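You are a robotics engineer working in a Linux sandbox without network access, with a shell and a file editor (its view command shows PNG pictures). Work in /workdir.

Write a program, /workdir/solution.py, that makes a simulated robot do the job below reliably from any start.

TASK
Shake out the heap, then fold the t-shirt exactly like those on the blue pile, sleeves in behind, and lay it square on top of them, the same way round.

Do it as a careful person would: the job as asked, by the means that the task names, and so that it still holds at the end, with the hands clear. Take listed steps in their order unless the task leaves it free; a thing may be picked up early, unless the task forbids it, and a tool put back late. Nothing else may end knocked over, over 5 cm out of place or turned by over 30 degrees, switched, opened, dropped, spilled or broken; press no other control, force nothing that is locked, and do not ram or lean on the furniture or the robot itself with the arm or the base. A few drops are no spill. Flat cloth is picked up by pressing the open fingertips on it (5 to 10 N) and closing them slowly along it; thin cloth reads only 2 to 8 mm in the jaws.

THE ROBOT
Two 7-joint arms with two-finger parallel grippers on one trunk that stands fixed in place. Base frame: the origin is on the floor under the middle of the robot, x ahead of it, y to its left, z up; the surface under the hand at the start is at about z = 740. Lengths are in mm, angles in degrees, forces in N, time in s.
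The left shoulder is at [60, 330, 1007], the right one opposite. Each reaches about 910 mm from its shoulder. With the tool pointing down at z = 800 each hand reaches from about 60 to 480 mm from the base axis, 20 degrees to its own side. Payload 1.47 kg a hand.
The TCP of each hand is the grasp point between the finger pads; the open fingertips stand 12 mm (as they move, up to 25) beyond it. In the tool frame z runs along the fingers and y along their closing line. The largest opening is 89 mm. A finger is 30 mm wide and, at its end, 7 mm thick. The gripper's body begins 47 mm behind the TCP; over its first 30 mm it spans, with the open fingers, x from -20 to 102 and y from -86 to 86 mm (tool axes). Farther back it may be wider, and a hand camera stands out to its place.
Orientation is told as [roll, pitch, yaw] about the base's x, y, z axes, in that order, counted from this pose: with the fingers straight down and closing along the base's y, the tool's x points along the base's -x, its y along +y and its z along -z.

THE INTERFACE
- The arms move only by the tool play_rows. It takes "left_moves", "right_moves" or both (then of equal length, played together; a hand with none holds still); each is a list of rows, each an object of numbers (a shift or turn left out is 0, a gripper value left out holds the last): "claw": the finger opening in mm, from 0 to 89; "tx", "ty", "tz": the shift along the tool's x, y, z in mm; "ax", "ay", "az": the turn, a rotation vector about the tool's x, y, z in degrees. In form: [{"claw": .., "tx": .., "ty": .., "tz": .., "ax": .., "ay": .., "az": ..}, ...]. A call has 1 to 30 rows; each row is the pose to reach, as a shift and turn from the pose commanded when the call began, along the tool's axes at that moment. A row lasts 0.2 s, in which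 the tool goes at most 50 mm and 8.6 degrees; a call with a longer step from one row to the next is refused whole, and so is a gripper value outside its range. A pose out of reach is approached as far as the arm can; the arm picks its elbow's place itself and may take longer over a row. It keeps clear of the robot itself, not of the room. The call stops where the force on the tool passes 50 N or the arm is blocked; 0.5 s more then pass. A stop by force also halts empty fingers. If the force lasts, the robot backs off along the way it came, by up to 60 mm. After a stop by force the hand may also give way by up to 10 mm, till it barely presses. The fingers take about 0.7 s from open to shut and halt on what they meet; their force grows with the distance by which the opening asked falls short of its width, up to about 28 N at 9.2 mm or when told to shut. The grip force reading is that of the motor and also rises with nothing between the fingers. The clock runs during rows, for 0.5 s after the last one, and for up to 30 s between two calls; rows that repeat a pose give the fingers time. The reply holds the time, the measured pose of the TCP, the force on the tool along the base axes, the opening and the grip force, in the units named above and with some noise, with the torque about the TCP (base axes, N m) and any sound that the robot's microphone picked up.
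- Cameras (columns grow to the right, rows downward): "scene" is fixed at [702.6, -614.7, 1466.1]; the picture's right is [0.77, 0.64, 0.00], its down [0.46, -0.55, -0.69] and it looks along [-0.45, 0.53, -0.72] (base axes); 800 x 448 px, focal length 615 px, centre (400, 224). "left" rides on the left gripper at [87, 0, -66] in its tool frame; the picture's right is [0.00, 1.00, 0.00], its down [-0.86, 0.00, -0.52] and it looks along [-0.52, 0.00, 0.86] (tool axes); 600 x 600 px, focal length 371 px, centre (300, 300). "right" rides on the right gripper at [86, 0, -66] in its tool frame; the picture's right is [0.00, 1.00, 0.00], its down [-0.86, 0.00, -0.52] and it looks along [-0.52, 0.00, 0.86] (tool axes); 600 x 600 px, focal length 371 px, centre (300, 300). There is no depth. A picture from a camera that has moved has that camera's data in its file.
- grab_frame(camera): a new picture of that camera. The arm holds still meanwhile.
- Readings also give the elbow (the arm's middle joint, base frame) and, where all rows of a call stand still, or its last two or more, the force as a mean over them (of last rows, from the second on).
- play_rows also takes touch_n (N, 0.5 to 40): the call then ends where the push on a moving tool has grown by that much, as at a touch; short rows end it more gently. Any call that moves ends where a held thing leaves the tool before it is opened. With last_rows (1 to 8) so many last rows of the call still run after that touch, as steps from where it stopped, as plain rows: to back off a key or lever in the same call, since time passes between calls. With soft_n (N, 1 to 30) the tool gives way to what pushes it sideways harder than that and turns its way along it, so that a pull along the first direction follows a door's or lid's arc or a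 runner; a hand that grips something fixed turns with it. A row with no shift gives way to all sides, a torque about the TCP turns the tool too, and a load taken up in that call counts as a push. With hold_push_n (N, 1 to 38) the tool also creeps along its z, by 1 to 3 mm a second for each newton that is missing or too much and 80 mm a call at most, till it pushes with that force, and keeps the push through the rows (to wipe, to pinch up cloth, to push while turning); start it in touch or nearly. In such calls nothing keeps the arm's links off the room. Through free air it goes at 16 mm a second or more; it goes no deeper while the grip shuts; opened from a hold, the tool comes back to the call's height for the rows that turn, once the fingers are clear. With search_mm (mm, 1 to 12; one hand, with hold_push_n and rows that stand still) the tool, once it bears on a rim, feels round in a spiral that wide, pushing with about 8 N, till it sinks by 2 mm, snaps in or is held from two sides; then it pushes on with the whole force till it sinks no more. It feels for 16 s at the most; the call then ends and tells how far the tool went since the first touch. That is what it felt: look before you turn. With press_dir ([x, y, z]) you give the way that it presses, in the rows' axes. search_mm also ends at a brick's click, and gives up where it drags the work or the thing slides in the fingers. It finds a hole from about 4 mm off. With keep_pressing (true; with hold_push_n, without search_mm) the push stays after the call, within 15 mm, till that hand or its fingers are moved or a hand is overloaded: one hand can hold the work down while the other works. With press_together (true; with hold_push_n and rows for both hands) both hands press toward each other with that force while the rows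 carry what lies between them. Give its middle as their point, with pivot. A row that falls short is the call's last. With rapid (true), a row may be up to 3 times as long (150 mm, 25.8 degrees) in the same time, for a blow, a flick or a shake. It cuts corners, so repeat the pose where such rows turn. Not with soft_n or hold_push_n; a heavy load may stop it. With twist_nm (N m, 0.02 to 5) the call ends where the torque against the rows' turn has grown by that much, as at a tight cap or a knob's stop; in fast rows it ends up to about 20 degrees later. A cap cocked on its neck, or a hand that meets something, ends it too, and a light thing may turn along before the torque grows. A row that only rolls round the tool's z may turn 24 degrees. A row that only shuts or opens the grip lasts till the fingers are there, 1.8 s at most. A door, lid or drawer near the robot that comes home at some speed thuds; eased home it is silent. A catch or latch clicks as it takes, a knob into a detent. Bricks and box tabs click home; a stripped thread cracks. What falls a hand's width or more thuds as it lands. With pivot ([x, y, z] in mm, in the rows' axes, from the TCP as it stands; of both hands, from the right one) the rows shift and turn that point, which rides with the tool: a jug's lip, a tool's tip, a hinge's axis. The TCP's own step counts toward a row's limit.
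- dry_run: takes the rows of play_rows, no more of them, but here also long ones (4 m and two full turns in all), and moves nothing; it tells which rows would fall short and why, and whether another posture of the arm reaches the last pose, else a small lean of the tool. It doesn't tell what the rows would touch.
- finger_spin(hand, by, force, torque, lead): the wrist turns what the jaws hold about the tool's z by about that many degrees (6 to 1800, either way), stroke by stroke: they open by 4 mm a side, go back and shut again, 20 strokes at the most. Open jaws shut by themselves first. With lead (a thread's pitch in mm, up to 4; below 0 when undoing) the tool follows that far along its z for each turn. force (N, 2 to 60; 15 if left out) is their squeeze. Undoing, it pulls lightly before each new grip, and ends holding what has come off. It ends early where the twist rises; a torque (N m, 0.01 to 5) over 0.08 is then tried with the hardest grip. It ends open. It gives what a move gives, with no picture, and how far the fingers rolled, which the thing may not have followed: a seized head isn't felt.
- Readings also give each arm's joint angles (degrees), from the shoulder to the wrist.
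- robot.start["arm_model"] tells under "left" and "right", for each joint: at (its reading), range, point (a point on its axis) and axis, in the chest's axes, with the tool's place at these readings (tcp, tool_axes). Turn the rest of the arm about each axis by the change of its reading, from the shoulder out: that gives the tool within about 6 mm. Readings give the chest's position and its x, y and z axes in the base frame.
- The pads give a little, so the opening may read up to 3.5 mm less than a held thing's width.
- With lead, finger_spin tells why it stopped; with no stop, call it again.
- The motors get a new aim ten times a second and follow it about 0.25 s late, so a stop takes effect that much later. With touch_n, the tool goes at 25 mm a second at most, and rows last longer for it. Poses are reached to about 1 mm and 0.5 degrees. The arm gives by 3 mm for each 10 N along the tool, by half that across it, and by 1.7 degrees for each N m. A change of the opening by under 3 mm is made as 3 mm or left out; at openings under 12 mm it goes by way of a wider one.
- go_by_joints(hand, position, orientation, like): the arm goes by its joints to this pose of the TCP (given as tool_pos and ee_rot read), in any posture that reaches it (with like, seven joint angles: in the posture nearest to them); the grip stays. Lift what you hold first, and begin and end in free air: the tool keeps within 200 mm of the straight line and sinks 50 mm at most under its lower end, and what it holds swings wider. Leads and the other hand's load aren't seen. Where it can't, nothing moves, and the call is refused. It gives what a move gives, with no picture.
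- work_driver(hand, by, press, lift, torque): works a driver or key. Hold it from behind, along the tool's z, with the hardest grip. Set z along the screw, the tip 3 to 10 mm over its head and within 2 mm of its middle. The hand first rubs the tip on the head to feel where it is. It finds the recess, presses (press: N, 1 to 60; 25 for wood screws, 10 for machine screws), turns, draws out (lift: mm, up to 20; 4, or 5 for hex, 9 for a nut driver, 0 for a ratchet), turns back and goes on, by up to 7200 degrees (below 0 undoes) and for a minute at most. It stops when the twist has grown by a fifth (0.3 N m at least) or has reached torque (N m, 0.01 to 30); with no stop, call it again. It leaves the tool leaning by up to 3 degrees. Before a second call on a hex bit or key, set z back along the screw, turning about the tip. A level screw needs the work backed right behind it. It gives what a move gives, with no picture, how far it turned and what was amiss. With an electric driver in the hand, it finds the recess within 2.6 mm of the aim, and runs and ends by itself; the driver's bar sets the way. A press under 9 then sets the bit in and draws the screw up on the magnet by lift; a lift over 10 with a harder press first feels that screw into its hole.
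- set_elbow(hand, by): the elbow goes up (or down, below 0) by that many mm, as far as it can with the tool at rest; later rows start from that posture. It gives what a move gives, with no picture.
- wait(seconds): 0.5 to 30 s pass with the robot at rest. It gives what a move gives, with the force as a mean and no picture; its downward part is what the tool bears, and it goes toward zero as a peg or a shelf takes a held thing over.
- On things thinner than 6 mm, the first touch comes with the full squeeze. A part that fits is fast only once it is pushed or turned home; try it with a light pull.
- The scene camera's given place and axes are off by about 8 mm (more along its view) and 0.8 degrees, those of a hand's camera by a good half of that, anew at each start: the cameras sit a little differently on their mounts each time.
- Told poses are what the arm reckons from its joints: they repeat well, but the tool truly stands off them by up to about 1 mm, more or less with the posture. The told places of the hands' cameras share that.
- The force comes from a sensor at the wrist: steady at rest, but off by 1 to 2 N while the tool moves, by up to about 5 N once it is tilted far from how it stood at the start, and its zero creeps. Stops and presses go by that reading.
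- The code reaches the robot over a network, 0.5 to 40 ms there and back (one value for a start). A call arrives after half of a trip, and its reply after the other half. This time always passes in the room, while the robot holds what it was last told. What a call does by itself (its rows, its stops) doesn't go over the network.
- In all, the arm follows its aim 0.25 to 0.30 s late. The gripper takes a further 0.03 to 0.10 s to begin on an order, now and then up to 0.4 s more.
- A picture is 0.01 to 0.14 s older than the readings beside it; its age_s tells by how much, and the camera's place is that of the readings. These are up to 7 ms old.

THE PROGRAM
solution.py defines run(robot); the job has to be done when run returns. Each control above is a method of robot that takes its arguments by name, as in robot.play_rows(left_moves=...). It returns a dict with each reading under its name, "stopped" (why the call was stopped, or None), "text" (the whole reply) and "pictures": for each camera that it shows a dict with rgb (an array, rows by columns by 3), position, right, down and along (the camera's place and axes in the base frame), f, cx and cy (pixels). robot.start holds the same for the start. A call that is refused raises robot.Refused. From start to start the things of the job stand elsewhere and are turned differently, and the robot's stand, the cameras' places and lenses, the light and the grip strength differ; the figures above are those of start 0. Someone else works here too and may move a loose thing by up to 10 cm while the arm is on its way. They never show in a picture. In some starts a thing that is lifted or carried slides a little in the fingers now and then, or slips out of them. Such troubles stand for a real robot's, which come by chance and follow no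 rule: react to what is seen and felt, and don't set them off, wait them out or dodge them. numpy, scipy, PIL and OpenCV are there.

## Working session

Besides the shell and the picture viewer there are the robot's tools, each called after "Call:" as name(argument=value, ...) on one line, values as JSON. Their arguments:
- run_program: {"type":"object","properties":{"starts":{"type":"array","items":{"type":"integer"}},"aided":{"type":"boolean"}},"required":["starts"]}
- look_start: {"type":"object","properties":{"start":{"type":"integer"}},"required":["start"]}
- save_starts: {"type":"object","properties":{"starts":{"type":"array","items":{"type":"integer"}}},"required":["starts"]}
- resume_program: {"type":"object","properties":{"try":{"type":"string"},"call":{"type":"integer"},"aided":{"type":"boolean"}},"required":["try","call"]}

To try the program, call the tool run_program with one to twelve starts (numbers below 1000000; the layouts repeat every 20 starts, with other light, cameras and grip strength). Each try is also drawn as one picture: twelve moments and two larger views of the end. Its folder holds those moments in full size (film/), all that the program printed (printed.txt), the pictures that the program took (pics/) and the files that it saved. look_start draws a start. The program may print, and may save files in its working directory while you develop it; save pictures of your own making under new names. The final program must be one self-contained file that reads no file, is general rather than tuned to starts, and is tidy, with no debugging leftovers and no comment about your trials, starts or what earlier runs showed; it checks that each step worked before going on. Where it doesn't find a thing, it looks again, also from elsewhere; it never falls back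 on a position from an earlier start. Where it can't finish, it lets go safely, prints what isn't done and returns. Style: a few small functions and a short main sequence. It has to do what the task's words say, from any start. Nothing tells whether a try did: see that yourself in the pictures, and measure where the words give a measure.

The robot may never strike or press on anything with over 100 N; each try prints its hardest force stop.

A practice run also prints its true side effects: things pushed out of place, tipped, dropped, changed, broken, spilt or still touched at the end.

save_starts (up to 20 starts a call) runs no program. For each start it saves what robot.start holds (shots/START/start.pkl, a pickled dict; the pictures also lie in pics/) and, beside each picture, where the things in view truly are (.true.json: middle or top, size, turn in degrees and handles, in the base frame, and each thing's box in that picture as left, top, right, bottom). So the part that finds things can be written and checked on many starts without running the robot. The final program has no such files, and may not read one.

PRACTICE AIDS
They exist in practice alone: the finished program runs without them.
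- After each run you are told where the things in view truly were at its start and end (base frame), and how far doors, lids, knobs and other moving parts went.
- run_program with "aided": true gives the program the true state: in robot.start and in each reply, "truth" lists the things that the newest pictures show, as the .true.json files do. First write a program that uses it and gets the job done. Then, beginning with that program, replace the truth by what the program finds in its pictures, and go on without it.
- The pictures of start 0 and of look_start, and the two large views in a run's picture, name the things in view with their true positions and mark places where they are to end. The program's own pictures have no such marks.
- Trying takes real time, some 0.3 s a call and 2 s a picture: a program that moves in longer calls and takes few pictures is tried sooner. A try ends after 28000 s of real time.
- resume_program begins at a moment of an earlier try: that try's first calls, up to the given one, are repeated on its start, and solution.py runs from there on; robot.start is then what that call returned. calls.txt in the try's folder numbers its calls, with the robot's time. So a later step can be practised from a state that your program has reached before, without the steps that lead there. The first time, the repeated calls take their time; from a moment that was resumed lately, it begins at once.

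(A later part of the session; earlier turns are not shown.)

View /tmp/a.png

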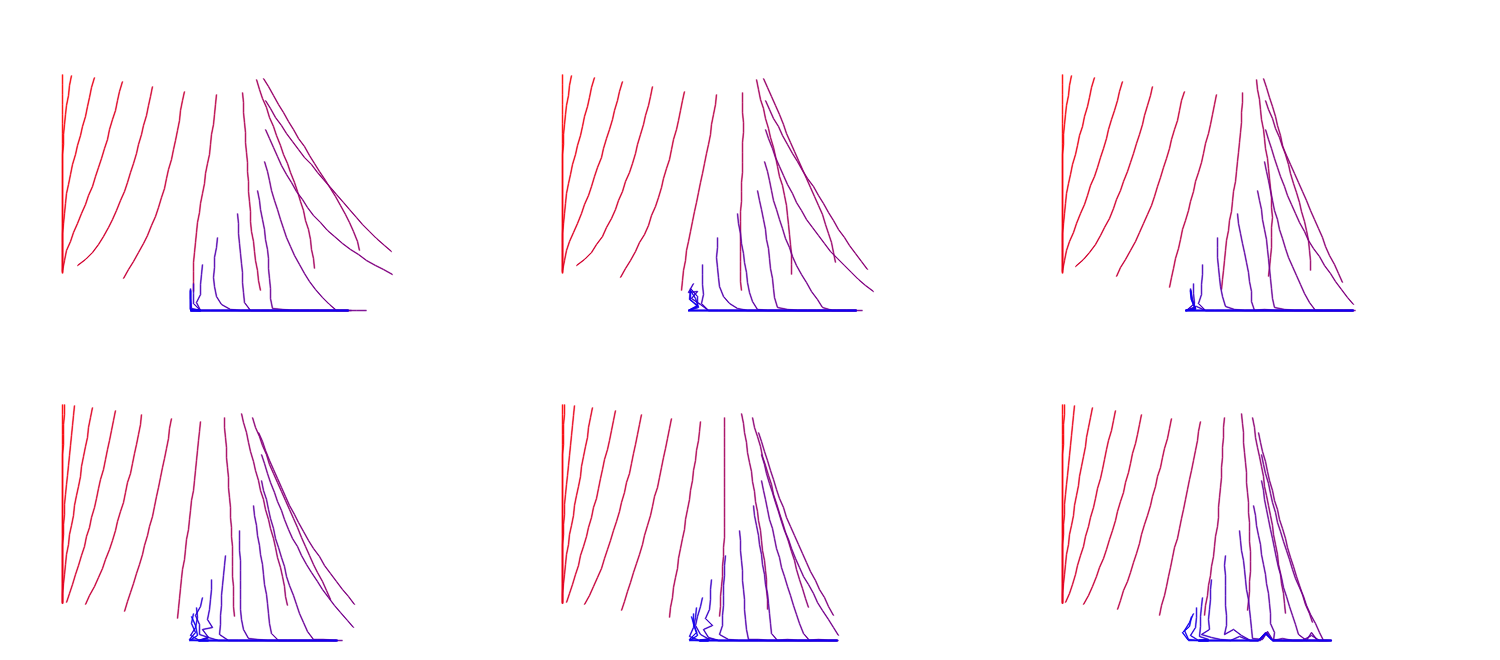

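```bash
cd /workdir; ls; ls dev runs; cat dev/base.py
```

```text
dev
pics
runs
shots
solution.py
start0
dev:
base.py
chain.py
kin.py
mont.py
plans.py

runs:
002_start1
003_start0
004_start0
005_start0
005_start2
005_start3
005_start4
006_start3
007_start3
008_start3
009_start3
010_start3
011_start3
012_start3
import time, builtins
_log = open("log.txt", "w", buffering=1)
def log(*a):
    builtins.print(*a, file=_log)
import numpy as np
import cv2
from scipy import ndimage as ndi
from scipy.spatial.transform import Rotation as Rot

R0 = np.diag([-1.0, 1.0, -1.0])
HANDS = ("left", "right")
SHOULDER = {"left": np.array([60.0, 330.0]), "right": np.array([60.0, -330.0])}
TABLE = 740.0
X0, Y0, NX, NY, MM = 100.0, -1000.0, 450, 700, 2.0

def rpy(roll=0, pitch=0, yaw=0):
    return Rot.from_euler("xyz", [roll, pitch, yaw], degrees=True).as_matrix() @ R0

def to_rpy(R):
    return Rot.from_matrix(R @ R0).as_euler("xyz", degrees=True)

def ori(az, tilt=0, spin=0):
    return Rot.from_euler("ZYZ", [az, 180 - tilt, 180 - spin], degrees=True).as_matrix()

def heading(v):
    return np.degrees(np.arctan2(v[1], v[0]))

def unit(deg):
    return np.array([np.cos(np.radians(deg)), np.sin(np.radians(deg))])

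def wrap(a, period=360):
    return (a + period / 2) % period - period / 2

def at(xy, h):
    return np.array([xy[0], xy[1], TABLE + h])

def in_reach(h, p, R, limit=625):
    c = np.asarray(p) - 247 * R[:, 2] - [*SHOULDER[h], 1007]
    a = c @ R[:, 2]
    return np.hypot(a, np.linalg.norm(c - a * R[:, 2]) - 76) < limit

def aim(h, p, face, least=0):
    az = heading(np.asarray(p[:2]) - SHOULDER[h])
    for tilt in range(least, 80, 2):
        R = ori(az, tilt, face - az)
        if in_reach(h, p, R):
            break
    return R

def pinch_aim(h, xy, face):
    az = heading(np.asarray(xy) - SHOULDER[h])
    face = az + wrap(face - az, 180)
    for k in np.linspace(0, 1, 6):
        for tilt in range(0, int(25 + 25 * k), 2):
            R = ori(face + k * (az - face), tilt)
            if in_reach(h, at(xy, 25), R, 635):
                return R
    return R

def project(pic, P):
    d = np.asarray(P, float) - pic["position"]
    z = np.maximum(d @ pic["along"], 1e-6)
    return pic["cx"] + pic["f"] * (d @ pic["right"]) / z, pic["cy"] + pic["f"] * (d @ pic["down"]) / z

def plan_view(pic, h=4.0):
    i, j = np.mgrid[:NX, :NY]
    u, v = project(pic, np.dstack([X0 + MM * i, Y0 + MM * j, np.full(i.shape, TABLE + h)]))
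    return cv2.remap(pic["rgb"], (u - .5).astype("f4"), (v - .5).astype("f4"), cv2.INTER_LINEAR)

def to_xy(ij):
    return np.asarray(ij) * MM + [X0, Y0]

def to_ij(xy):
    return (np.asarray(xy)[..., :2] - [X0, Y0]) / MM

def cloth_mask(img):
    r, g, b = cv2.GaussianBlur(img.astype("f4"), (0, 0), 0.7).transpose(2, 0, 1)
    s = r + g + b + 1
    return ndi.binary_fill_holes(((b - g) / s > 0.05) & (s > 40) | ((r - b) / s > 0.25))

def blob_near(mask, xy):
    lab, n = ndi.label(ndi.binary_opening(mask, iterations=1))
    best = min((k for k in range(1, n + 1) if (lab == k).sum() > 1500), key=lambda k: np.linalg.norm(to_xy(np.argwhere(lab == k)) - xy, axis=1).min())
    return lab == best

class Bot:
    def __init__(self, robot):
        self.r = robot
        self.last = robot.start
        self.t0 = time.time()
        self.n = 0

    def pose(self, h):
        return np.array(self.last[h + "_tool_pos"], float), rpy(*self.last[h + "_ee_rot"])

    def note(self, what, hands=HANDS):
        l = self.last
        self.n += 1
        log(f"#{self.n} [{time.time()-self.t0:.0f}s sim {l['time_s']:.1f}] {what} stop={str(l['stopped'])[:70]}", *[f"| {h[0]} {l[h+'_tool_pos']} F{l[h+'_wrist_force']} w{l[h+'_gripper_width']} g{l[h+'_grasp_force']} j7 {l[h+'_joint angles'][6]}" for h in hands])

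    def play(self, paths, tag="play", **kw):
        n = max(len(p) for p in paths.values())
        for a in range(0, n, 30):
            args = {}
            for h, path in paths.items():
                p0, Rr = self.pose(h)
                rows = []
                for i in range(a, min(n, a + 30)):
                    p, R, claw = path[min(i, len(path) - 1)]
                    t = Rr.T @ (p - p0)
                    v = Rot.from_matrix(Rr.T @ R).as_rotvec(degrees=True)
                    row = dict(zip(("tx", "ty", "tz", "ax", "ay", "az"), map(float, (*t, *v))))
                    if claw is not None:
                        row["claw"] = float(claw)
                    rows.append(row)
                args[h + "_moves"] = rows
            self.last = self.r.play_rows(**args, **kw)
            self.note(tag, list(paths))
            if self.last["stopped"]:
                break
        return self.last

    def move(self, ways, step=45, turn=8, **kw):
        """ways: hand -> list of (p, R or None[, claw]); legs are played together"""
        paths = {h: [] for h in ways}
        cur = {h: self.pose(h) for h in ways}
        for legs in zip(*ways.values()):
            goal = {h: (np.array(l[0], float), cur[h][1] if l[1] is None else l[1], l[2] if len(l) > 2 else None) for h, l in zip(ways, legs)}
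            vec = {h: Rot.from_matrix(cur[h][1].T @ goal[h][1]).as_rotvec() for h in ways}
            n = int(np.ceil(max(max(np.linalg.norm(goal[h][0] - cur[h][0]) / step, np.degrees(np.linalg.norm(vec[h])) / turn, 0.5) for h in ways)))
            for h in ways:
                paths[h] += [(cur[h][0] + (goal[h][0] - cur[h][0]) * i / n, cur[h][1] @ Rot.from_rotvec(vec[h] * i / n).as_matrix(), goal[h][2]) for i in range(1, n + 1)]
                cur[h] = goal[h][:2]
        return self.play(paths, "move", **kw)

    def travel(self, h, p, R):
        az = heading(np.array(p[:2]) - SHOULDER[h])
        like = [-az if h == "left" else az, 0, 0, 80, 0, 80, float(wrap(heading(R[:, 0] + R[:, 2] * 0) - az)) * (1 if h == "left" else -1)]
        self.last = self.r.go_by_joints(hand=h, position=[float(v) for v in p], orientation=[float(v) for v in to_rpy(R)], like=[float(v) for v in like])
        self.note("travel", [h])
        log("    joints", self.last[h + "_joint angles"])

    def grip(self, hands, claw, rows=1, **kw):
        paths = {}
        for h in hands:
            p, R = self.pose(h)
            w = self.last[h + "_gripper_width"]
            paths[h] = [(p, R, min(89, max(0, w + (claw - w) * i / rows))) for i in range(1, rows + 1)]
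        self.play(paths, "grip", **kw)

    def look(self, cam):
        got = self.r.grab_frame(camera=cam)
        self.n += 1
        self.truth = next((t for t in got.get("truth") or [] if "own_corners" in t), None)
        log(f"#{self.n} look", cam, self.truth and (self.truth["own_corners"], self.truth["neck"], self.truth["lies_open"], self.truth["top_z"]))
        return got["pictures"][cam]

    def survey(self):
        self.move({"right": [([400, -430, 1330], ori(0, 20), 89)]})
        img = plan_view(self.look("right"))
        out = img.copy()
        if self.truth:
            for k, p in enumerate(self.truth["own_corners"] + [self.truth["neck"]]):
                i, j = to_ij(p).astype(int)
                cv2.circle(out, (int(j), int(i)), 3, [(255, 0, 0), (255, 0, 0), (255, 255, 0), (255, 255, 0), (255, 255, 255)][k], 1)
        cv2.imwrite(f"plan_{self.n:03d}.png", out[..., ::-1])
        return img

    def shake(self, hands, times=2, amp=120):
        paths = {}
        for h in hands:
            p, R = self.pose(h)
            paths[h] = [(p - [0, 0, amp], R, None), (p - [0, 0, amp], R, None), (p, R, None), (p, R, None)] * times
        self.play(paths, "shake", rapid=True)


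    def pinch(self, goals, width=50, rows=(40, 30, 20, 0, 0)):
        """goals: hand -> (xy, R)"""
        self.move({h: [(at(xy, 140), R, width), (at(xy, 42), R)] for h, (xy, R) in goals.items()})
        for h, (xy, R) in goals.items():
            self.move({h: [(at(xy, 5), R)]}, touch_n=4)
            p, R = self.pose(h)
            self.play({h: [(p, R, w) for w in rows]}, "pinch", hold_push_n=7)

    def carry(self, ways, face, **kw):
        """ways: hand -> points; face: hand -> heading of the camera side"""
        self.move({h: [(p, aim(h, p, face[h])) for p in pts] for h, pts in ways.items()}, **kw)
        for h, pts in ways.items():
            if np.linalg.norm(self.pose(h)[0] - pts[-1]) > 12:
                log("SHORT", h, pts[-1], self.last["text"][:300])
                raise RuntimeError("short")

    def two(self, centres, half, phi=90, **kw):
        d = np.r_[unit(phi), 0] * half
        self.carry({"left": [np.array(c) + d for c in centres], "right": [np.array(c) - d for c in centres]}, {"left": phi - 180, "right": phi - 180}, **kw)

    def let_go(self, hands, claw=45):
        self.grip(hands, claw)
        self.move({h: [(self.pose(h)[0] - 110 * self.pose(h)[1][:, 2], None)] for h in hands})

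    def park(self):
        self.move({"left": [([380, 100, 1100], ori(-40, 10), 89)], "right": [([400, -430, 1330], ori(0, 20), 89)]})

def variant():
    import os
    return int(os.path.basename(os.getcwd()).split("_")[0])

HALF = [(0, 12), (54, 0), (136, 45), (235, 105), (192, 182), (160, 172), (160, 428)]
OUTLINE = np.array(HALF + [(-u, v) for u, v in HALF[:0:-1]], float)

class Frame:
    """u across, v from the collar to the hem; psi is the heading of the collar"""
    def __init__(self, o, psi):
        self.o, self.psi = np.array(o, float), psi
        self.A = np.array([unit(psi - 90), -unit(psi)])
    def xy(self, uv):
        return self.o + np.asarray(uv, float) @ self.A
    def uv(self, xy):
        return (np.asarray(xy, float) - self.o) @ self.A.T

def draw(poly):
    m = np.zeros((NX, NY), np.uint8)
    cv2.fillPoly(m, [np.round(to_ij(poly)[:, ::-1] * 16).astype(np.int32)], 1, shift=4)
    return m > 0

def fit_outline(mask, outline, turns=range(0, 360, 30)):
    from scipy.optimize import minimize
    c = to_xy(np.argwhere(mask).mean(0))
    sd = (ndi.distance_transform_edt(~mask) - ndi.distance_transform_edt(mask)) * MM
    ring = np.vstack([np.linspace(a, b, max(2, int(np.linalg.norm(b - a) / 8)), endpoint=False) for a, b in zip(outline, np.roll(outline, -1, 0))])
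    mid = ring.mean(0)
    def frame(x):
        f = Frame(x[:2], x[2] / 4)
        return Frame(f.xy(-mid), f.psi)
    def cost(x):
        d = ndi.map_coordinates(sd, to_ij(frame(x).xy(ring)).T, order=1, mode="nearest")
        return np.log1p((d / 6) ** 2).mean()
    fits = [minimize(cost, [*c, 4 * t], method="Nelder-Mead", options=dict(initial_simplex=np.array([*c, 4 * t]) + np.vstack([np.zeros(3), 25 * np.eye(3)]), xatol=.3, fatol=1e-3)) for t in turns]
    best = min(fits, key=lambda r: r.fun)
    f = frame(best.x)
    d = draw(f.xy(outline))
    return f, (d & mask).sum() / (d | mask).sum()

OFF = np.array([4.0, -4.0])
def see(b, near):
    b.park()
    m = blob_near(cloth_mask(b.survey()), np.array(near))
    return m, to_xy(np.argwhere(m)) + OFF

def flat(b, near, outline=OUTLINE):
    m, P = see(b, near)
    f, iou = fit_outline(m, outline)
    f.o += OFF
    log("flat", f.o, f.psi, iou)
    return f, f.uv(P)

def side_points(U, s):
    out = (U[:, 0] * s)[(U[:, 1] > 85) & (U[:, 1] < 115)].max()
    hem = (U[:, 0] * s)[(U[:, 1] > 390) & (U[:, 1] < 415)].max()
    return np.array([[s * (out - 22), 108], [s * (hem - 12), 408]])

def side_fold(b, f, U, s, line=92):
    Q = side_points(U, s)
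    log("fold", Q)
    P = f.xy(Q)
    b.pinch({h: (q, pinch_aim(h, q, f.psi - 180)) for h, q in zip(HANDS, P)}, width=32, rows=(0,))
    ways = {}
    for h, (u, v) in zip(HANDS, Q):
        r = abs(u) - line
        ways[h] = [at(f.xy([s * (line + r * np.cos(t) + 8 * t / np.pi), v]), 27 + 10 * t / np.pi + 0.7 * r * np.sin(t)) for t in np.linspace(0, np.pi, 7)[1:]]
    b.carry(ways, {h: f.psi - 180 for h in HANDS}, step=25)
    b.let_go(HANDS, 30)
```

```bash
cd /workdir; diff <(cat dev/base.py) solution.py | head -150; cat dev/chain.py; cat dev/mont.py dev/plans.py; cat dev/kin.py
```

```text
272a273,305
> 
> def run(robot):
>     b = Bot(robot)
>     P = np.array([[563, -262], [555, -530]])
>     b.pinch({h: (q, pinch_aim(h, q, 0)) for h, q in zip(HANDS, P)}, width=34, rows=(0,))
>     b.look("left"); b.look("right")
>     half = 134 + 12
>     def two(cs, half):
>         b.carry({h: [np.array(c) + [0, s * half, 0] for c in cs] for h, s in zip(HANDS, (1, -1))}, {h: 0 for h in HANDS})
>     two([[520, -395, 850]], 134)
>     two([[600, -380, 1230]], half - 5)
>     b.shake(HANDS, 1)
>     b.look("scene")
>     two([[720, -370, 1200], [560, -390, 1020], [330, -400, 810], [245, -400, 772]], half - 5)
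>     b.let_go(HANDS, 34)
>     f, U = flat(b, (450, -400))
>     s = 1 if f.xy([100, 0])[1] > f.xy([-100, 0])[1] else -1
>     col = U[np.abs(U[:, 0] - s * 96) < 8, 1]
>     Q = np.array([[s * 96, col.min() + 14], [s * 96, col.max() - 14]])
>     log(Q)
>     P = f.xy(Q)
>     b.pinch({h: (q, pinch_aim(h, q, f.psi)) for h, q in zip(HANDS, P)}, width=34, rows=(0,))
>     b.look("left"); b.look("right")
>     def carry(states, face):
>         b.carry({h: [at(fr.xy([u, Q[k][1]]), hh) for fr, u, hh in states] for k, h in enumerate(HANDS)}, {h: face for h in HANDS})
>     g = Frame((430, -175), 110)
>     carry([(f, s * 60, 200), (f, s * 20, 400)], f.psi)
>     carry([(Frame((560, -170), 55), 0, 400)], -10)
>     carry([(g, -240, 400)], -30)
>     b.look("scene")
>     carry([(g, -240, 350), (g, -120, 240), (g, 40, 80), (g, 96, 34)], -30)
>     b.let_go(HANDS, 30)
>     m, P = see(b, (500, -400))
import numpy as np, cv2
def sim(rows, L=395, n=20, drag=1.0, mu=0.4, lag=0.1, trace=False):
    """rows: (B,K,2) t,h of the held edge at 0.2 s steps; batch 2D chain with air drag"""
    rows=np.asarray(rows,float); B,K,_=rows.shape; dt=0.004; l=L/n
    drag=np.broadcast_to(drag,(B,))[:,None,None]; lag=np.broadcast_to(lag,(B,))[:,None]
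    X=rows[:,:1,:]+np.stack([np.zeros(n+1),-l*np.arange(n+1)],1)[None]; V=np.zeros_like(X); hand=rows[:,0].copy(); hv=hand.copy(); out=[]
    for s in range(int(((K-1)*0.2+0.6)/dt)):
        u=min(s*dt/0.2,K-1-1e-9); k=int(u); tgt=rows[:,k]+(rows[:,k+1]-rows[:,k])*(u-k)
        hv+=(tgt-hv)*dt/(lag/2); hand+=(hv-hand)*dt/(lag/2)
        T=np.gradient(X,axis=1); T/=np.linalg.norm(T,axis=2,keepdims=True)+1e-9; N=T[...,::-1]*[1,-1]
        vn=(V*N).sum(2,keepdims=True)
        V+=dt*(np.array([0,-9810.])-drag*0.0018*np.abs(vn)*vn*N-0.3*V)
        Y=X+dt*V; Y[:,0]=hand
        Y[:,1:-1]+=0.01*((Y[:,2:]+Y[:,:-2])/2-Y[:,1:-1])
        for it in range(14):
            for o in (0,1):
                a=Y[:,o:-1:2]; b=Y[:,o+1::2]; d=b-a; q=np.linalg.norm(d,axis=2,keepdims=True); c=d*(1-l/(q+1e-9))*0.6
                a+=c; b-=c; Y[:,0]=hand
        pen=np.maximum(-Y[...,1],0); Y[...,1]+=pen
        dx=Y[...,0]-X[...,0]; Y[...,0]-=np.sign(dx)*np.minimum(np.abs(dx),mu*pen)
        V=(Y-X)/dt; X=Y
        if trace and s%25==0: out.append(X.copy())
    return out if trace else X
def show(tr,name):
    B=tr[0].shape[0]; im=np.full((330*((B+2)//3),1500,3),255,np.uint8)
    for b in range(B):
        for k,X in enumerate(tr):
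            P=X[b]*[.5,-.5]+[170+500*(b%3),310+330*(b//3)]
            cv2.polylines(im,[P.astype(np.int32)],False,(int(255*k/len(tr)),0,255-int(255*k/len(tr))),1,cv2.LINE_AA)
    cv2.imwrite(name,im)
if __name__=='__main__':
    rng=np.random.default_rng(0)
    mean=np.array([[-200,470],[-60,470],[80,470],[190,460],[190,400],[160,300],[110,200],[70,100],[40,40]],float); sd=np.full(mean.shape,30.); sd[0]=[20,1]; sd[-1]=0
    def fix(R):
        R[...,0]=np.clip(R[...,0],-250,195); R[...,1]=np.clip(R[...,1],10,500); R[:,0,1]=np.maximum(R[:,0,1],460)
        for k in range(1,R.shape[1]):
            d=R[:,k]-R[:,k-1]; q=np.linalg.norm(d,axis=1,keepdims=True); R[:,k]=R[:,k-1]+d*np.minimum(1,135/(q+1e-9))
        return R
    conds=[(0,0.1),(1,0.1),(0.5,0.25),(1.2,0.25)]
    for g in range(10):
        R=fix(mean+sd*rng.standard_normal((60,)+mean.shape))
        X=sim(np.repeat(R,len(conds),0),drag=np.tile([c[0] for c in conds],60),lag=np.tile([c[1] for c in conds],60))
        sc=(X[:,-1,0]-np.abs(X[:,0,0]-40)*2-X[:,0,1]).reshape(60,-1); s=sc.min(1)*.5+sc.mean(1)*.5
        e=R[np.argsort(-s)[:10]]; mean=e.mean(0); sd=0.5*sd+0.6*e.std(0); print(g,sc[np.argmax(s)].round())
    print(mean.round().tolist())
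    show(sim(np.repeat(mean[None],6,0),drag=[0,0.5,1.2,0,0.5,1.2],lag=[.1,.1,.1,.25,.25,.25],trace=True),'/tmp/a.png')
import sys, glob
from PIL import Image, ImageDraw
def mont(files, out, n=3, w=500):
    ims=[Image.open(f).convert('RGB') for f in files]
    h=max(int(i.height*w/i.width) for i in ims)
    M=Image.new('RGB',(w*n,h*((len(ims)+n-1)//n)))
    for k,(i,f) in enumerate(zip(ims,files)):
        i=i.resize((w,int(i.height*w/i.width)),Image.LANCZOS)
        ImageDraw.Draw(i).text((3,3),'/'.join(f.split('/')[-3:]).replace('/pics','').replace('.png',''),fill=(255,255,0))
        M.paste(i,((k%n)*w,(k//n)*h))
    M.save(out)
if __name__=='__main__':
    mont(sys.argv[3:],'/tmp/m.png',int(sys.argv[1]),int(sys.argv[2]))
import sys
from PIL import Image, ImageDraw
n=int(sys.argv[1]); sc=float(sys.argv[2]); fs=sys.argv[3:]
box=(50,30,480,350)
w,h=int((box[2]-box[0])*sc),int((box[3]-box[1])*sc)
M=Image.new('RGB',(w*n,h*((len(fs)+n-1)//n)))
for k,f in enumerate(fs):
    i=Image.open(f).convert('RGB'); s=i.width/700
    i=i.crop([int(v*s) for v in box]).resize((w,h),Image.LANCZOS)
    ImageDraw.Draw(i).text((3,3),f.replace('runs/','').replace('.png',''),fill=(255,255,0))
    M.paste(i,((k%n)*w,(k//n)*h))
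M.save('/tmp/m.png')
import pickle, numpy as np
from scipy.spatial.transform import Rotation as Rot
from scipy.optimize import least_squares
S=pickle.load(open('/workdir/shots/0/start.pkl','rb'))
M=S['arm_model']; CH=np.array([0,0,1007.])
def rod(a,t):
    K=np.array([[0,-a[2],a[1]],[a[2],0,-a[0]],[-a[1],a[0],0]])
    return np.eye(3)+np.sin(t)*K+(1-np.cos(t))*K@K
def fk(h,q,full=False):
    m=M[h]; R=np.eye(3); t=np.zeros(3); pts=[];axs=[]
    for i in range(7):
        a=np.array(m['axis'][i]); a/=np.linalg.norm(a); p=np.array(m['point'][i])
        pts.append(R@p+t+CH); axs.append(R@a)
        Ri=rod(a,np.radians(q[i]-m['at'][i]))
        t=t+R@(p-Ri@p); R=R@Ri
    P=R@np.array(m['tcp'])+t+CH; T=R@np.array(m['tool_axes']).T
    return (P,T,np.array(pts),np.array(axs)) if full else (P,T)
def ik(h,p,R,q0,it=80):
    rg=np.array(M[h]['range']); q=np.array(q0,float)
    for k in range(it):
        P,T,pts,axs=fk(h,q,True)
        e=np.r_[p-P,200*Rot.from_matrix(R@T.T).as_rotvec()]
        if np.linalg.norm(e)<0.3: break
        J=np.r_[np.cross(axs,P-pts).T,200*axs.T]
        e*=min(1,80/np.linalg.norm(e))
        dq=np.degrees(J.T@np.linalg.solve(J@J.T+100*np.eye(6),e))
        lim=((q+dq<rg[:,0])|(q+dq>rg[:,1]))
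        if lim.any():
            J[:,lim]=0; dq=np.degrees(J.T@np.linalg.solve(J@J.T+100*np.eye(6),e))
        q=np.clip(q+dq,rg[:,0],rg[:,1])
    P,T=fk(h,q)
    return q,np.linalg.norm(np.r_[p-P,200*Rot.from_matrix(R@T.T).as_rotvec()])
def ori(az,tilt=0,spin=0):
    """fingers lean by tilt from straight down toward azimuth az; camera on the az side at spin 0"""
    return Rot.from_euler('ZYZ',[az,180-tilt,180-spin],degrees=True).as_matrix()
def seed(h,p):
    sh=np.array([60,330 if h=='left' else -330]); az=np.degrees(np.arctan2(p[1]-sh[1],p[0]-sh[0]))
    return [-az if h=='left' else az,10,0,90,0,80,0],az
if __name__=='__main__':
    print(ori(0).round(2), ori(0,90).round(2))
    for h in ('left','right'):
        P,T=fk(h,[0,10,0,90,0,80,0]); print(h,P,T.round(2))
    for tilt in (0,15,30,45,60,90):
        out=[]
        for z in (750,850,1000,1150,1300,1400,1500):
            ok=[r for r in range(150,1000,20) if ik('right',np.array([60+r,-330,z]),ori(0,tilt),[0,10,0,90,0,80,0])[1]<1]
            out.append((z,min(ok),max(ok)) if ok else (z,None))
        print(tilt,out)
```

View /workdir/start0/pics/000_scene.png

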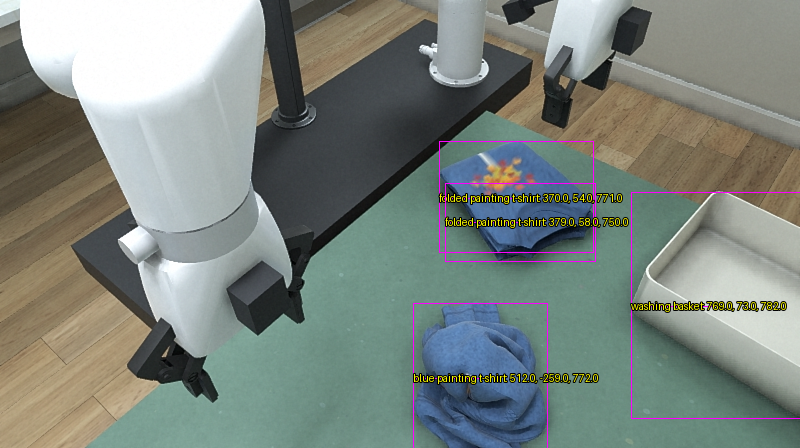

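```bash
cd /workdir; ls runs/011_start3 runs/011_start3/* | head -80; cat runs/010_start3/log.txt | cut -c1-220 | head -80; cat shots/0/pics/*scene*.true.json | head -c 3000
```

```text
runs/011_start3/calls.txt
runs/011_start3/film.png
runs/011_start3/log.txt
runs/011_start3/printed.txt
runs/011_start3/solution.py

runs/011_start3:
calls.txt
film
film.png
log.txt
pics
printed.txt
solution.py

runs/011_start3/film:
00_137s.png
01_148s.png
02_167s.png
03_180s.png
04_203s.png
05_215s.png
06_239s.png
07_254s.png
08_272s.png
09_274s.png
10_284s.png
11_285s.png

runs/011_start3/pics:
135_right.json
135_right.png
143_left.json
143_left.png
144_right.json
144_right.png
146_scene.json
146_scene.png
149_scene.json
149_scene.png
151_scene.json
151_scene.png
153_scene.json
153_scene.png
157_scene.json
157_scene.png
159_right.json
159_right.png
#1 [3s sim 140.8] move stop=None | l [709.5, -223.6, 781.9] F[-0.2, 0.4, -0.1] w40.0 g0.0 j7 12.1 | r [714.4, -505.9, 781.9] F[0.5, -0.3, -0.4] w40.0 g0.0 j7 73.9
#2 [6s sim 142.4] move stop=stopped in row 1 (left hand): the force on the tool changed by as much | l [710.3, -223.5, 768.6] F[0.2, 0.5, 1.1] w40.0 g0.1 j7 11.9
#3 [22s sim 147.9] pinch stop=None | l [718.0, -230.3, 768.5] F[-1.8, 1.4, 7.2] w2.8 g13.1 j7 9.0
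#4 [26s sim 149.4] move stop=stopped in row 1 (right hand): the force on the tool changed by as muc | r [714.0, -505.8, 766.8] F[0.5, 0.1, 1.5] w40.0 g0.9 j7 73.8
#5 [34s sim 151.5] pinch stop=None | r [715.8, -506.0, 767.2] F[0.5, 0.4, 6.5] w3.6 g27.8 j7 73.8
#6 [47s sim 155.3] move stop=None | l [640.0, -237.0, 1229.7] F[0.1, 0.4, -0.4] w2.8 g12.5 j7 -32.4 | r [641.5, -523.7, 1226.8] F[0.4, 0.7, -0.1] w3.6 g28.0 j7 71.0
#7 [52s sim 157.0] shake stop=None | l [640.0, -237.1, 1229.1] F[0.2, 0.2, -0.8] w2.8 g12.9 j7 -32.4 | r [642.0, -523.6, 1225.3] F[0.5, 0.4, 0.0] w3.6 g28.2 j7 70.9
#8 [68s sim 161.3] move stop=None | l [251.2, -258.6, 779.7] F[0.8, -1.9, 0.2] w2.8 g12.8 j7 -3.1 | r [249.0, -544.0, 780.6] F[0.6, 2.7, 0.3] w3.6 g27.7 j7 48.1
#9 [72s sim 162.5] grip stop=None | l [250.4, -258.1, 779.7] F[0.1, 0.3, -0.1] w44.8 g0.0 j7 -3.1 | r [249.3, -544.0, 780.7] F[0.5, 0.2, 0.2] w44.8 g0.1 j7 48.1
#10 [75s sim 163.8] move stop=None | l [250.8, -258.1, 889.8] F[0.1, -0.2, 0.3] w44.8 g0.1 j7 -6.1 | r [249.4, -544.3, 891.0] F[0.6, 0.3, 0.5] w44.8 g0.0 j7 49.1
#11 [77s sim 166.7] move stop=None | l [381.0, 99.6, 1100.0] F[-0.2, -0.1, -0.1] w88.8 g0.0 j7 -10.9 | r [401.0, -431.8, 1329.9] F[0.2, 0.0, 0.0] w88.8 g0.0 j7 -13.0
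#12 [78s sim 167.4] move stop=None | r [400.1, -430.1, 1329.4] F[0.5, 0.2, 0.0] w88.8 g0.0 j7 -13.2
#13 look right ([[245.0, -248.0, 765.0], [253.0, -531.0, 751.0], [550.0, -598.0, 750.0], [540.0, -161.0, 750.0]], [620.0, -397.0, 742.0], 0.87, 772.0)
flat [ 636.60255066 -387.296253  ] 359.44203119181816 0.90488653765836
#14 [86s sim 173.2] move stop=None | l [530.0, -174.1, 782.4] F[0.3, -0.1, -0.1] w40.4 g0.1 j7 33.9 | r [231.9, -239.0, 783.5] F[0.6, 0.1, 0.6] w40.0 g0.1 j7 74.9
#15 [91s sim 174.8] move stop=stopped in row 1 (left hand): the force on the tool changed by as much | l [532.2, -174.5, 766.0] F[0.2, 0.0, 1.5] w40.4 g0.1 j7 34.2
#16 [111s sim 180.4] pinch stop=None | l [530.5, -176.3, 766.3] F[-0.4, -0.4, 7.5] w4.0 g7.9 j7 34.3
#17 [120s sim 182.4] move stop=stopped in row 1 (right hand): the force on the tool changed by as muc | r [232.5, -240.5, 765.5] F[0.9, 0.2, 1.4] w40.0 g0.3 j7 86.5
#18 [128s sim 184.4] pinch stop=None | r [233.2, -240.4, 766.0] F[1.2, 0.4, 4.8] w4.8 g17.6 j7 86.7
#19 [141s sim 188.1] move stop=None | l [529.9, -327.3, 1249.5] F[-0.2, 0.8, -0.6] w4.0 g7.5 j7 44.0 | r [233.9, -323.1, 1177.6] F[1.0, 0.2, 0.2] w4.4 g16.6 j7 67.4
#20 [149s sim 190.4] move stop=None | l [465.6, -283.4, 1260.9] F[-0.2, 0.0, 0.0] w4.0 g7.2 j7 24.6 | r [317.0, -540.9, 1189.2] F[0.7, 0.9, 0.2] w4.4 g27.6 j7 53.2
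#21 [156s sim 192.0] move stop=None | l [285.3, -350.3, 1258.9] F[1.1, -2.1, -0.9] w4.0 g7.4 j7 12.0 | r [396.0, -624.3, 1189.8] F[-0.6, 2.6, 0.6] w4.0 g27.8 j7 63.7
#22 look scene ([[396.0, -627.0, 1184.0], [409.0, -685.0, 903.0], [259.0, -450.0, 804.0], [293.0, -370.0, 1246.0]], [319.0, -363.0, 1025.0], 0.15, 1264.0)
#23 [173s sim 195.8] move stop=None | l [675.4, -194.4, 781.3] F[-0.1, -2.2, 0.8] w3.6 g7.0 j7 -14.4 | r [720.5, -492.2, 778.6] F[-0.4, 2.1, 0.2] w4.4 g28.2 j7 79.9
#24 [177s sim 196.9] grip stop=None | l [676.1, -191.8, 779.4] F[0.0, -0.1, 0.4] w45.2 g0.1 j7 -14.4 | r [720.6, -492.1, 778.6] F[0.4, 0.3, 0.6] w45.2 g0.1 j7 79.8
#25 [180s sim 198.9] move stop=None | l [633.2, -157.5, 874.5] F[-0.3, 0.1, 0.0] w45.2 g0.1 j7 -10.2 | r [720.9, -493.9, 888.3] F[0.4, 0.2, 0.0] w45.2 g0.1 j7 76.7
#26 [182s sim 202.8] move stop=None | l [380.3, 100.1, 1101.6] F[0.1, 0.0, -0.1] w88.4 g0.0 j7 -15.1 | r [400.1, -429.6, 1330.2] F[0.3, 0.4, 0.3] w88.8 g0.1 j7 25.8
#27 [183s sim 204.3] move stop=None | r [400.1, -429.6, 1330.2] F[0.3, 0.4, 0.4] w88.8 g0.0 j7 25.8
#28 look right ([[782.0, -540.0, 745.0], [507.0, -650.0, 742.0], [363.0, -387.0, 741.0], [704.0, -208.0, 762.0]], [513.0, -288.0, 742.0], 0.82, 780.0)
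flat [ 488.1860763  -199.26906642] 112.45239278226362 0.8492806958849114
fold [[190.31259074 108.        ]
 [137.02060185 405.        ]]
#29 [189s sim 209.4] move stop=None | l [705.2, -226.6, 781.9] F[-0.1, 0.2, 0.3] w35.2 g0.1 j7 17.4 | r [769.5, -522.9, 782.9] F[0.2, 0.2, 0.5] w36.4 g0.1 j7 74.6
#30 [194s sim 210.9] move stop=stopped in row 1 (left hand): the force on the tool changed by as much | l [705.9, -226.8, 772.0] F[0.8, 0.6, 1.9] w35.2 g0.0 j7 17.1
#31 [202s sim 213.2] pinch stop=None | l [709.3, -229.3, 771.1] F[-1.5, 1.1, 5.3] w3.2 g27.8 j7 15.8
#32 [208s sim 214.8] move stop=stopped in row 1 (right hand): the force on the tool changed by as muc | r [770.1, -522.2, 768.3] F[0.1, 0.9, 2.4] w36.4 g0.1 j7 75.1
#33 [215s sim 216.4] pinch stop=None | r [769.7, -522.9, 768.3] F[-1.0, 0.8, 6.4] w3.2 g27.4 j7 75.0
#34 [234s sim 220.7] move stop=None | l [527.9, -300.3, 776.1] F[0.3, -0.9, 2.6] w3.2 g27.6 j7 -1.8 | r [690.3, -553.9, 773.6] F[0.1, 0.8, 1.5] w3.2 g27.8 j7 75.9
#35 look scene ([[699.0, -573.0, 752.0], [520.0, -651.0, 742.0], [364.0, -387.0, 741.0], [527.0, -295.0, 771.0]], [513.0, -288.0, 741.0], 0.64, 787.0)
#36 [240s sim 221.9] grip stop=None | l [527.3, -300.3, 775.0] F[0.6, 0.2, 1.3] w30.0 g0.1 j7 -1.7 | r [690.3, -554.0, 772.6] F[0.1, 0.5, 0.7] w30.0 g0.0 j7 75.9
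#37 [244s sim 223.8] move stop=None | l [502.7, -267.4, 876.7] F[-0.2, 0.2, 0.3] w30.0 g0.0 j7 -0.1 | r [689.9, -555.2, 882.3] F[0.2, 0.4, 0.4] w30.0 g0.1 j7 73.4
#38 [246s sim 226.9] move stop=None | l [378.2, 99.0, 1100.2] F[-0.2, 0.1, 0.0] w88.8 g0.1 j7 -14.5 | r [400.9, -431.0, 1330.8] F[0.1, -0.2, 0.2] w88.8 g0.0 j7 24.7
#39 [247s sim 228.4] move stop=None | r [400.2, -428.6, 1331.2] F[0.3, 0.2, 0.4] w88.8 g0.1 j7 24.9
#40 look right ([[683.0, -572.0, 754.0], [524.0, -651.0, 742.0], [364.0, -387.0, 741.0], [502.0, -273.0, 781.0]], [505.0, -290.0, 742.0], 0.64, 787.0)
fold [[-183.65639429  108.        ]
 [-128.6924857   405.        ]]
#41 [252s sim 232.9] move stop=None | l [360.8, -367.8, 781.8] F[0.0, 0.1, 0.3] w36.0 g0.1 j7 12.6 | r [522.6, -622.0, 781.1] F[0.1, 0.2, 0.3] w36.4 g0.1 j7 77.8
#42 [256s sim 234.4] move stop=stopped in row 1 (left hand): the force on the tool changed by as much | l [360.4, -368.9, 768.7] F[-0.2, 0.0, 1.6] w36.0 g0.0 j7 12.7
#43 [265s sim 236.3] pinch stop=None | l [362.7, -370.1, 768.4] F[0.1, 1.7, 6.6] w4.4 g27.9 j7 11.9
#44 [272s sim 237.9] move stop=stopped in row 1 (right hand): the force on the tool changed by as muc | r [523.4, -622.8, 766.8] F[-0.1, 0.3, 1.7] w36.0 g0.1 j7 77.8
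#45 [281s sim 239.4] pinch stop=None | r [524.2, -622.6, 767.2] F[0.6, 0.1, 6.6] w3.2 g28.2 j7 77.9
#46 [294s sim 242.4] move stop=None | l [525.8, -300.6, 777.9] F[-0.3, -0.6, 3.0] w4.4 g28.5 j7 1.4 | r [587.5, -597.0, 773.8] F[-0.2, 0.0, 3.3] w3.2 g28.1 j7 79.1
#47 look scene ([[669.0, -582.0, 754.0], [593.0, -622.0, 759.0], [533.0, -316.0, 751.0], [516.0, -264.0, 756.0]], [500.0, -290.0, 741.0], 0.42, 799.0)
#48 [301s sim 243.5] grip stop=None | l [525.4, -300.6, 776.9] F[0.6, 0.6, 2.2] w29.2 g0.0 j7 1.4 | r [586.6, -595.8, 772.7] F[0.2, 0.4, 0.3] w30.4 g0.0 j7 79.4
#49 [307s sim 245.5] move stop=None | l [500.8, -267.5, 878.0] F[-0.1, 0.4, 0.5] w29.6 g0.1 j7 4.5 | r [587.1, -596.4, 882.6] F[0.1, 0.2, 0.5] w30.4 g0.1 j7 77.6
#50 [309s sim 248.7] move stop=None | l [381.4, 100.9, 1098.0] F[0.1, 0.4, -0.1] w88.8 g0.1 j7 -19.5 | r [401.4, -430.0, 1330.7] F[-0.1, 0.2, 0.3] w88.8 g0.0 j7 25.6
#51 [309s sim 249.4] move stop=None | r [400.2, -430.9, 1330.4] F[0.5, 0.2, 0.3] w88.8 g0.0 j7 25.6
#52 look right ([[668.0, -579.0, 754.0], [610.0, -616.0, 760.0], [521.0, -319.0, 755.0], [495.0, -271.0, 775.0]], [490.0, -292.0, 741.0], 0.43, 800.0)
{"time_s": 0.0, "things": [{"name": "blue painting t-shirt", "centre": [512.0, -259.0, 772.0], "corners": [[414.0, -215.0, 742.0], [583.0, -358.0, 744.0], [613.0, -310.0, 744.0], [465.0, -142.0, 748.0]], "top_z": 851.0, "own_corners": [[591.0, -254.0, 741.0], [519.0, -263.0, 741.0], [463.0, -161.0, 741.0], [567.0, -336.0, 741.0]], "lies_open": 0.21, "neck": [428.0, -237.0, 745.0], "box": [413, 303, 547, 448]}, {"name": "folded painting t-shirt", "centre": [370.0, 54.0, 771.0], "size": [189.0, 229.0, 21.0], "yaw": -113.0, "tilt": 0, "foot_top_z": [761.0, 782.0], "box": [439, 141, 593, 252]}, {"name": "folded painting t-shirt", "centre": [379.0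, 58.0, 750.0], "size": [189.0, 229.0, 21.0], "yaw": -116.0, "tilt": 0, "foot_top_z": [738.0, 762.0], "box": [445, 183, 595, 261]}, {"name": "washing basket", "centre": [769.0, 73.0, 782.0], "size": [230.0, 300.0, 85.0], "yaw": 86.0, "tilt": 0, "foot_top_z": [740.0, 825.0], "box": [631, 192, 800, 418]}]}
```

View /workdir/runs/011_start3/film.png

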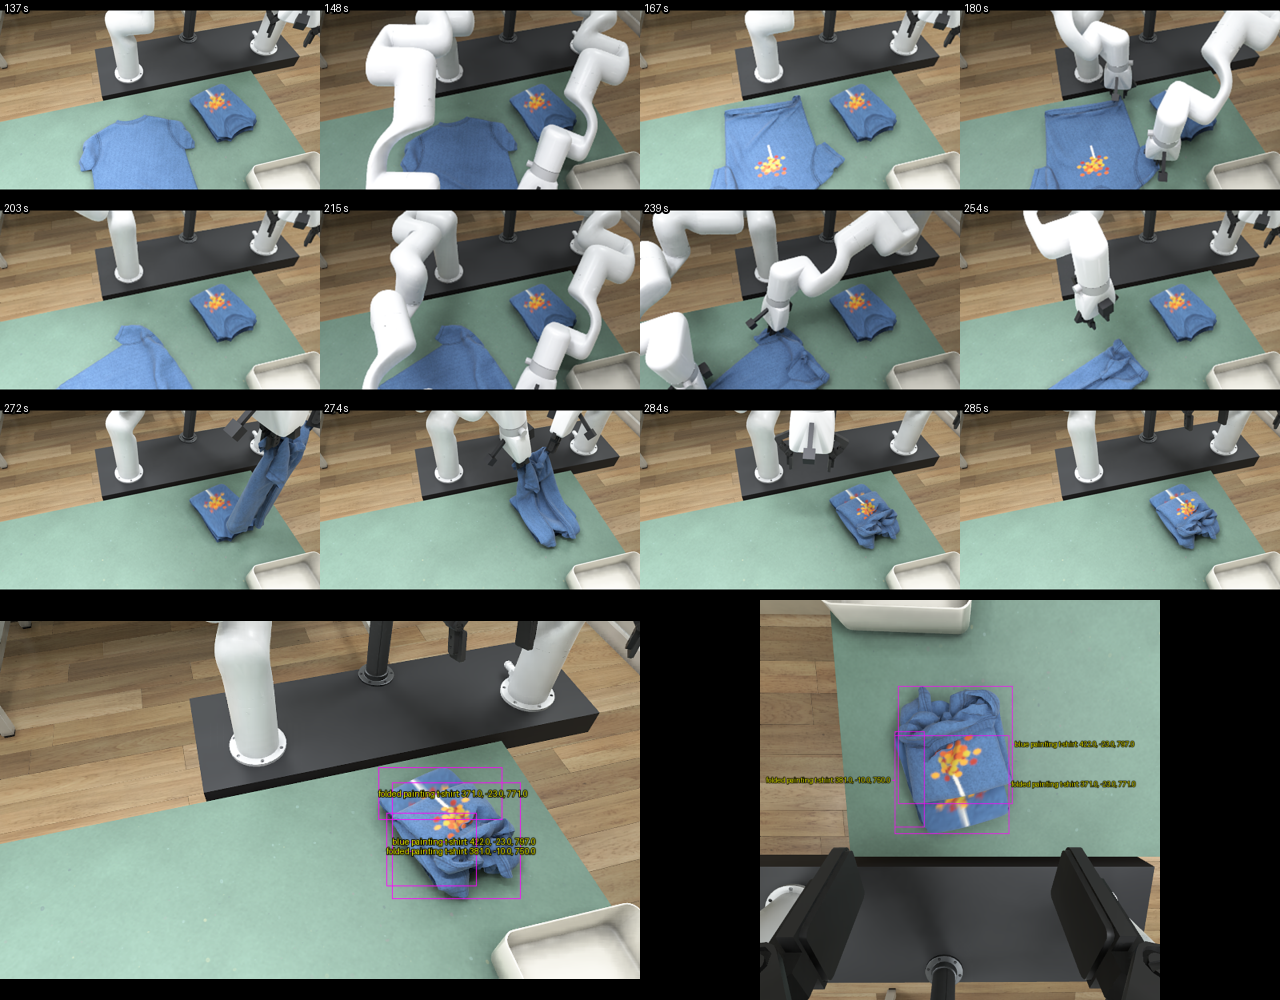

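```bash
cd /workdir; python3 dev/plans.py 4 0.9 runs/007_start3/plan_*.png runs/010_start3/plan_*.png runs/012_start3/plan_*.png; cat runs/010_start3/calls.txt | head -130 | cut -c1-110 | tail -85
```

```text
20 65.0 s grab_frame
21 69.7 s play_rows
22 71.1 s play_rows
23 72.5 s play_rows
24 75.5 s play_rows
25 75.5 s grab_frame
26 80.0 s play_rows
27 81.6 s play_rows
28 84.0 s play_rows
29 85.6 s play_rows
30 88.3 s play_rows
31 91.9 s play_rows
32 92.6 s play_rows
33 96.8 s play_rows
34 98.7 s play_rows
35 100.0 s play_rows
36 102.9 s play_rows
37 103.6 s play_rows
38 103.6 s grab_frame
39 108.0 s play_rows
40 109.5 s play_rows
41 115.1 s play_rows
42 116.6 s play_rows
43 118.3 s play_rows
44 121.4 s play_rows
45 124.8 s play_rows
46 124.8 s grab_frame
47 129.3 s play_rows
48 130.4 s play_rows
49 131.7 s play_rows
50 135.4 s play_rows
51 136.9 s play_rows
52 136.9 s grab_frame
53 140.8 s play_rows
54 142.4 s play_rows
55 147.9 s play_rows
56 149.4 s play_rows
57 151.5 s play_rows
58 155.3 s play_rows
59 157.0 s play_rows
60 161.3 s play_rows
61 162.5 s play_rows
62 163.8 s play_rows
63 166.7 s play_rows
64 167.4 s play_rows
65 167.4 s grab_frame
66 173.2 s play_rows
67 174.8 s play_rows
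68 180.4 s play_rows
69 182.4 s play_rows
70 184.4 s play_rows
71 188.1 s play_rows
72 190.4 s play_rows
73 192.0 s play_rows
74 192.0 s grab_frame
75 195.8 s play_rows
76 196.9 s play_rows
77 198.9 s play_rows
78 202.8 s play_rows
79 204.3 s play_rows
80 204.3 s grab_frame
81 209.4 s play_rows
82 210.9 s play_rows
83 213.2 s play_rows
84 214.8 s play_rows
85 216.4 s play_rows
86 220.7 s play_rows
87 220.7 s grab_frame
88 221.9 s play_rows
89 223.8 s play_rows
90 226.9 s play_rows
91 228.4 s play_rows
92 228.4 s grab_frame
93 232.9 s play_rows
94 234.4 s play_rows
95 236.3 s play_rows
96 237.9 s play_rows
97 239.4 s play_rows
98 242.4 s play_rows
99 242.4 s grab_frame
100 243.5 s play_rows
101 245.5 s play_rows
102 248.7 s play_rows
103 249.4 s play_rows
104 249.4 s grab_frame
```

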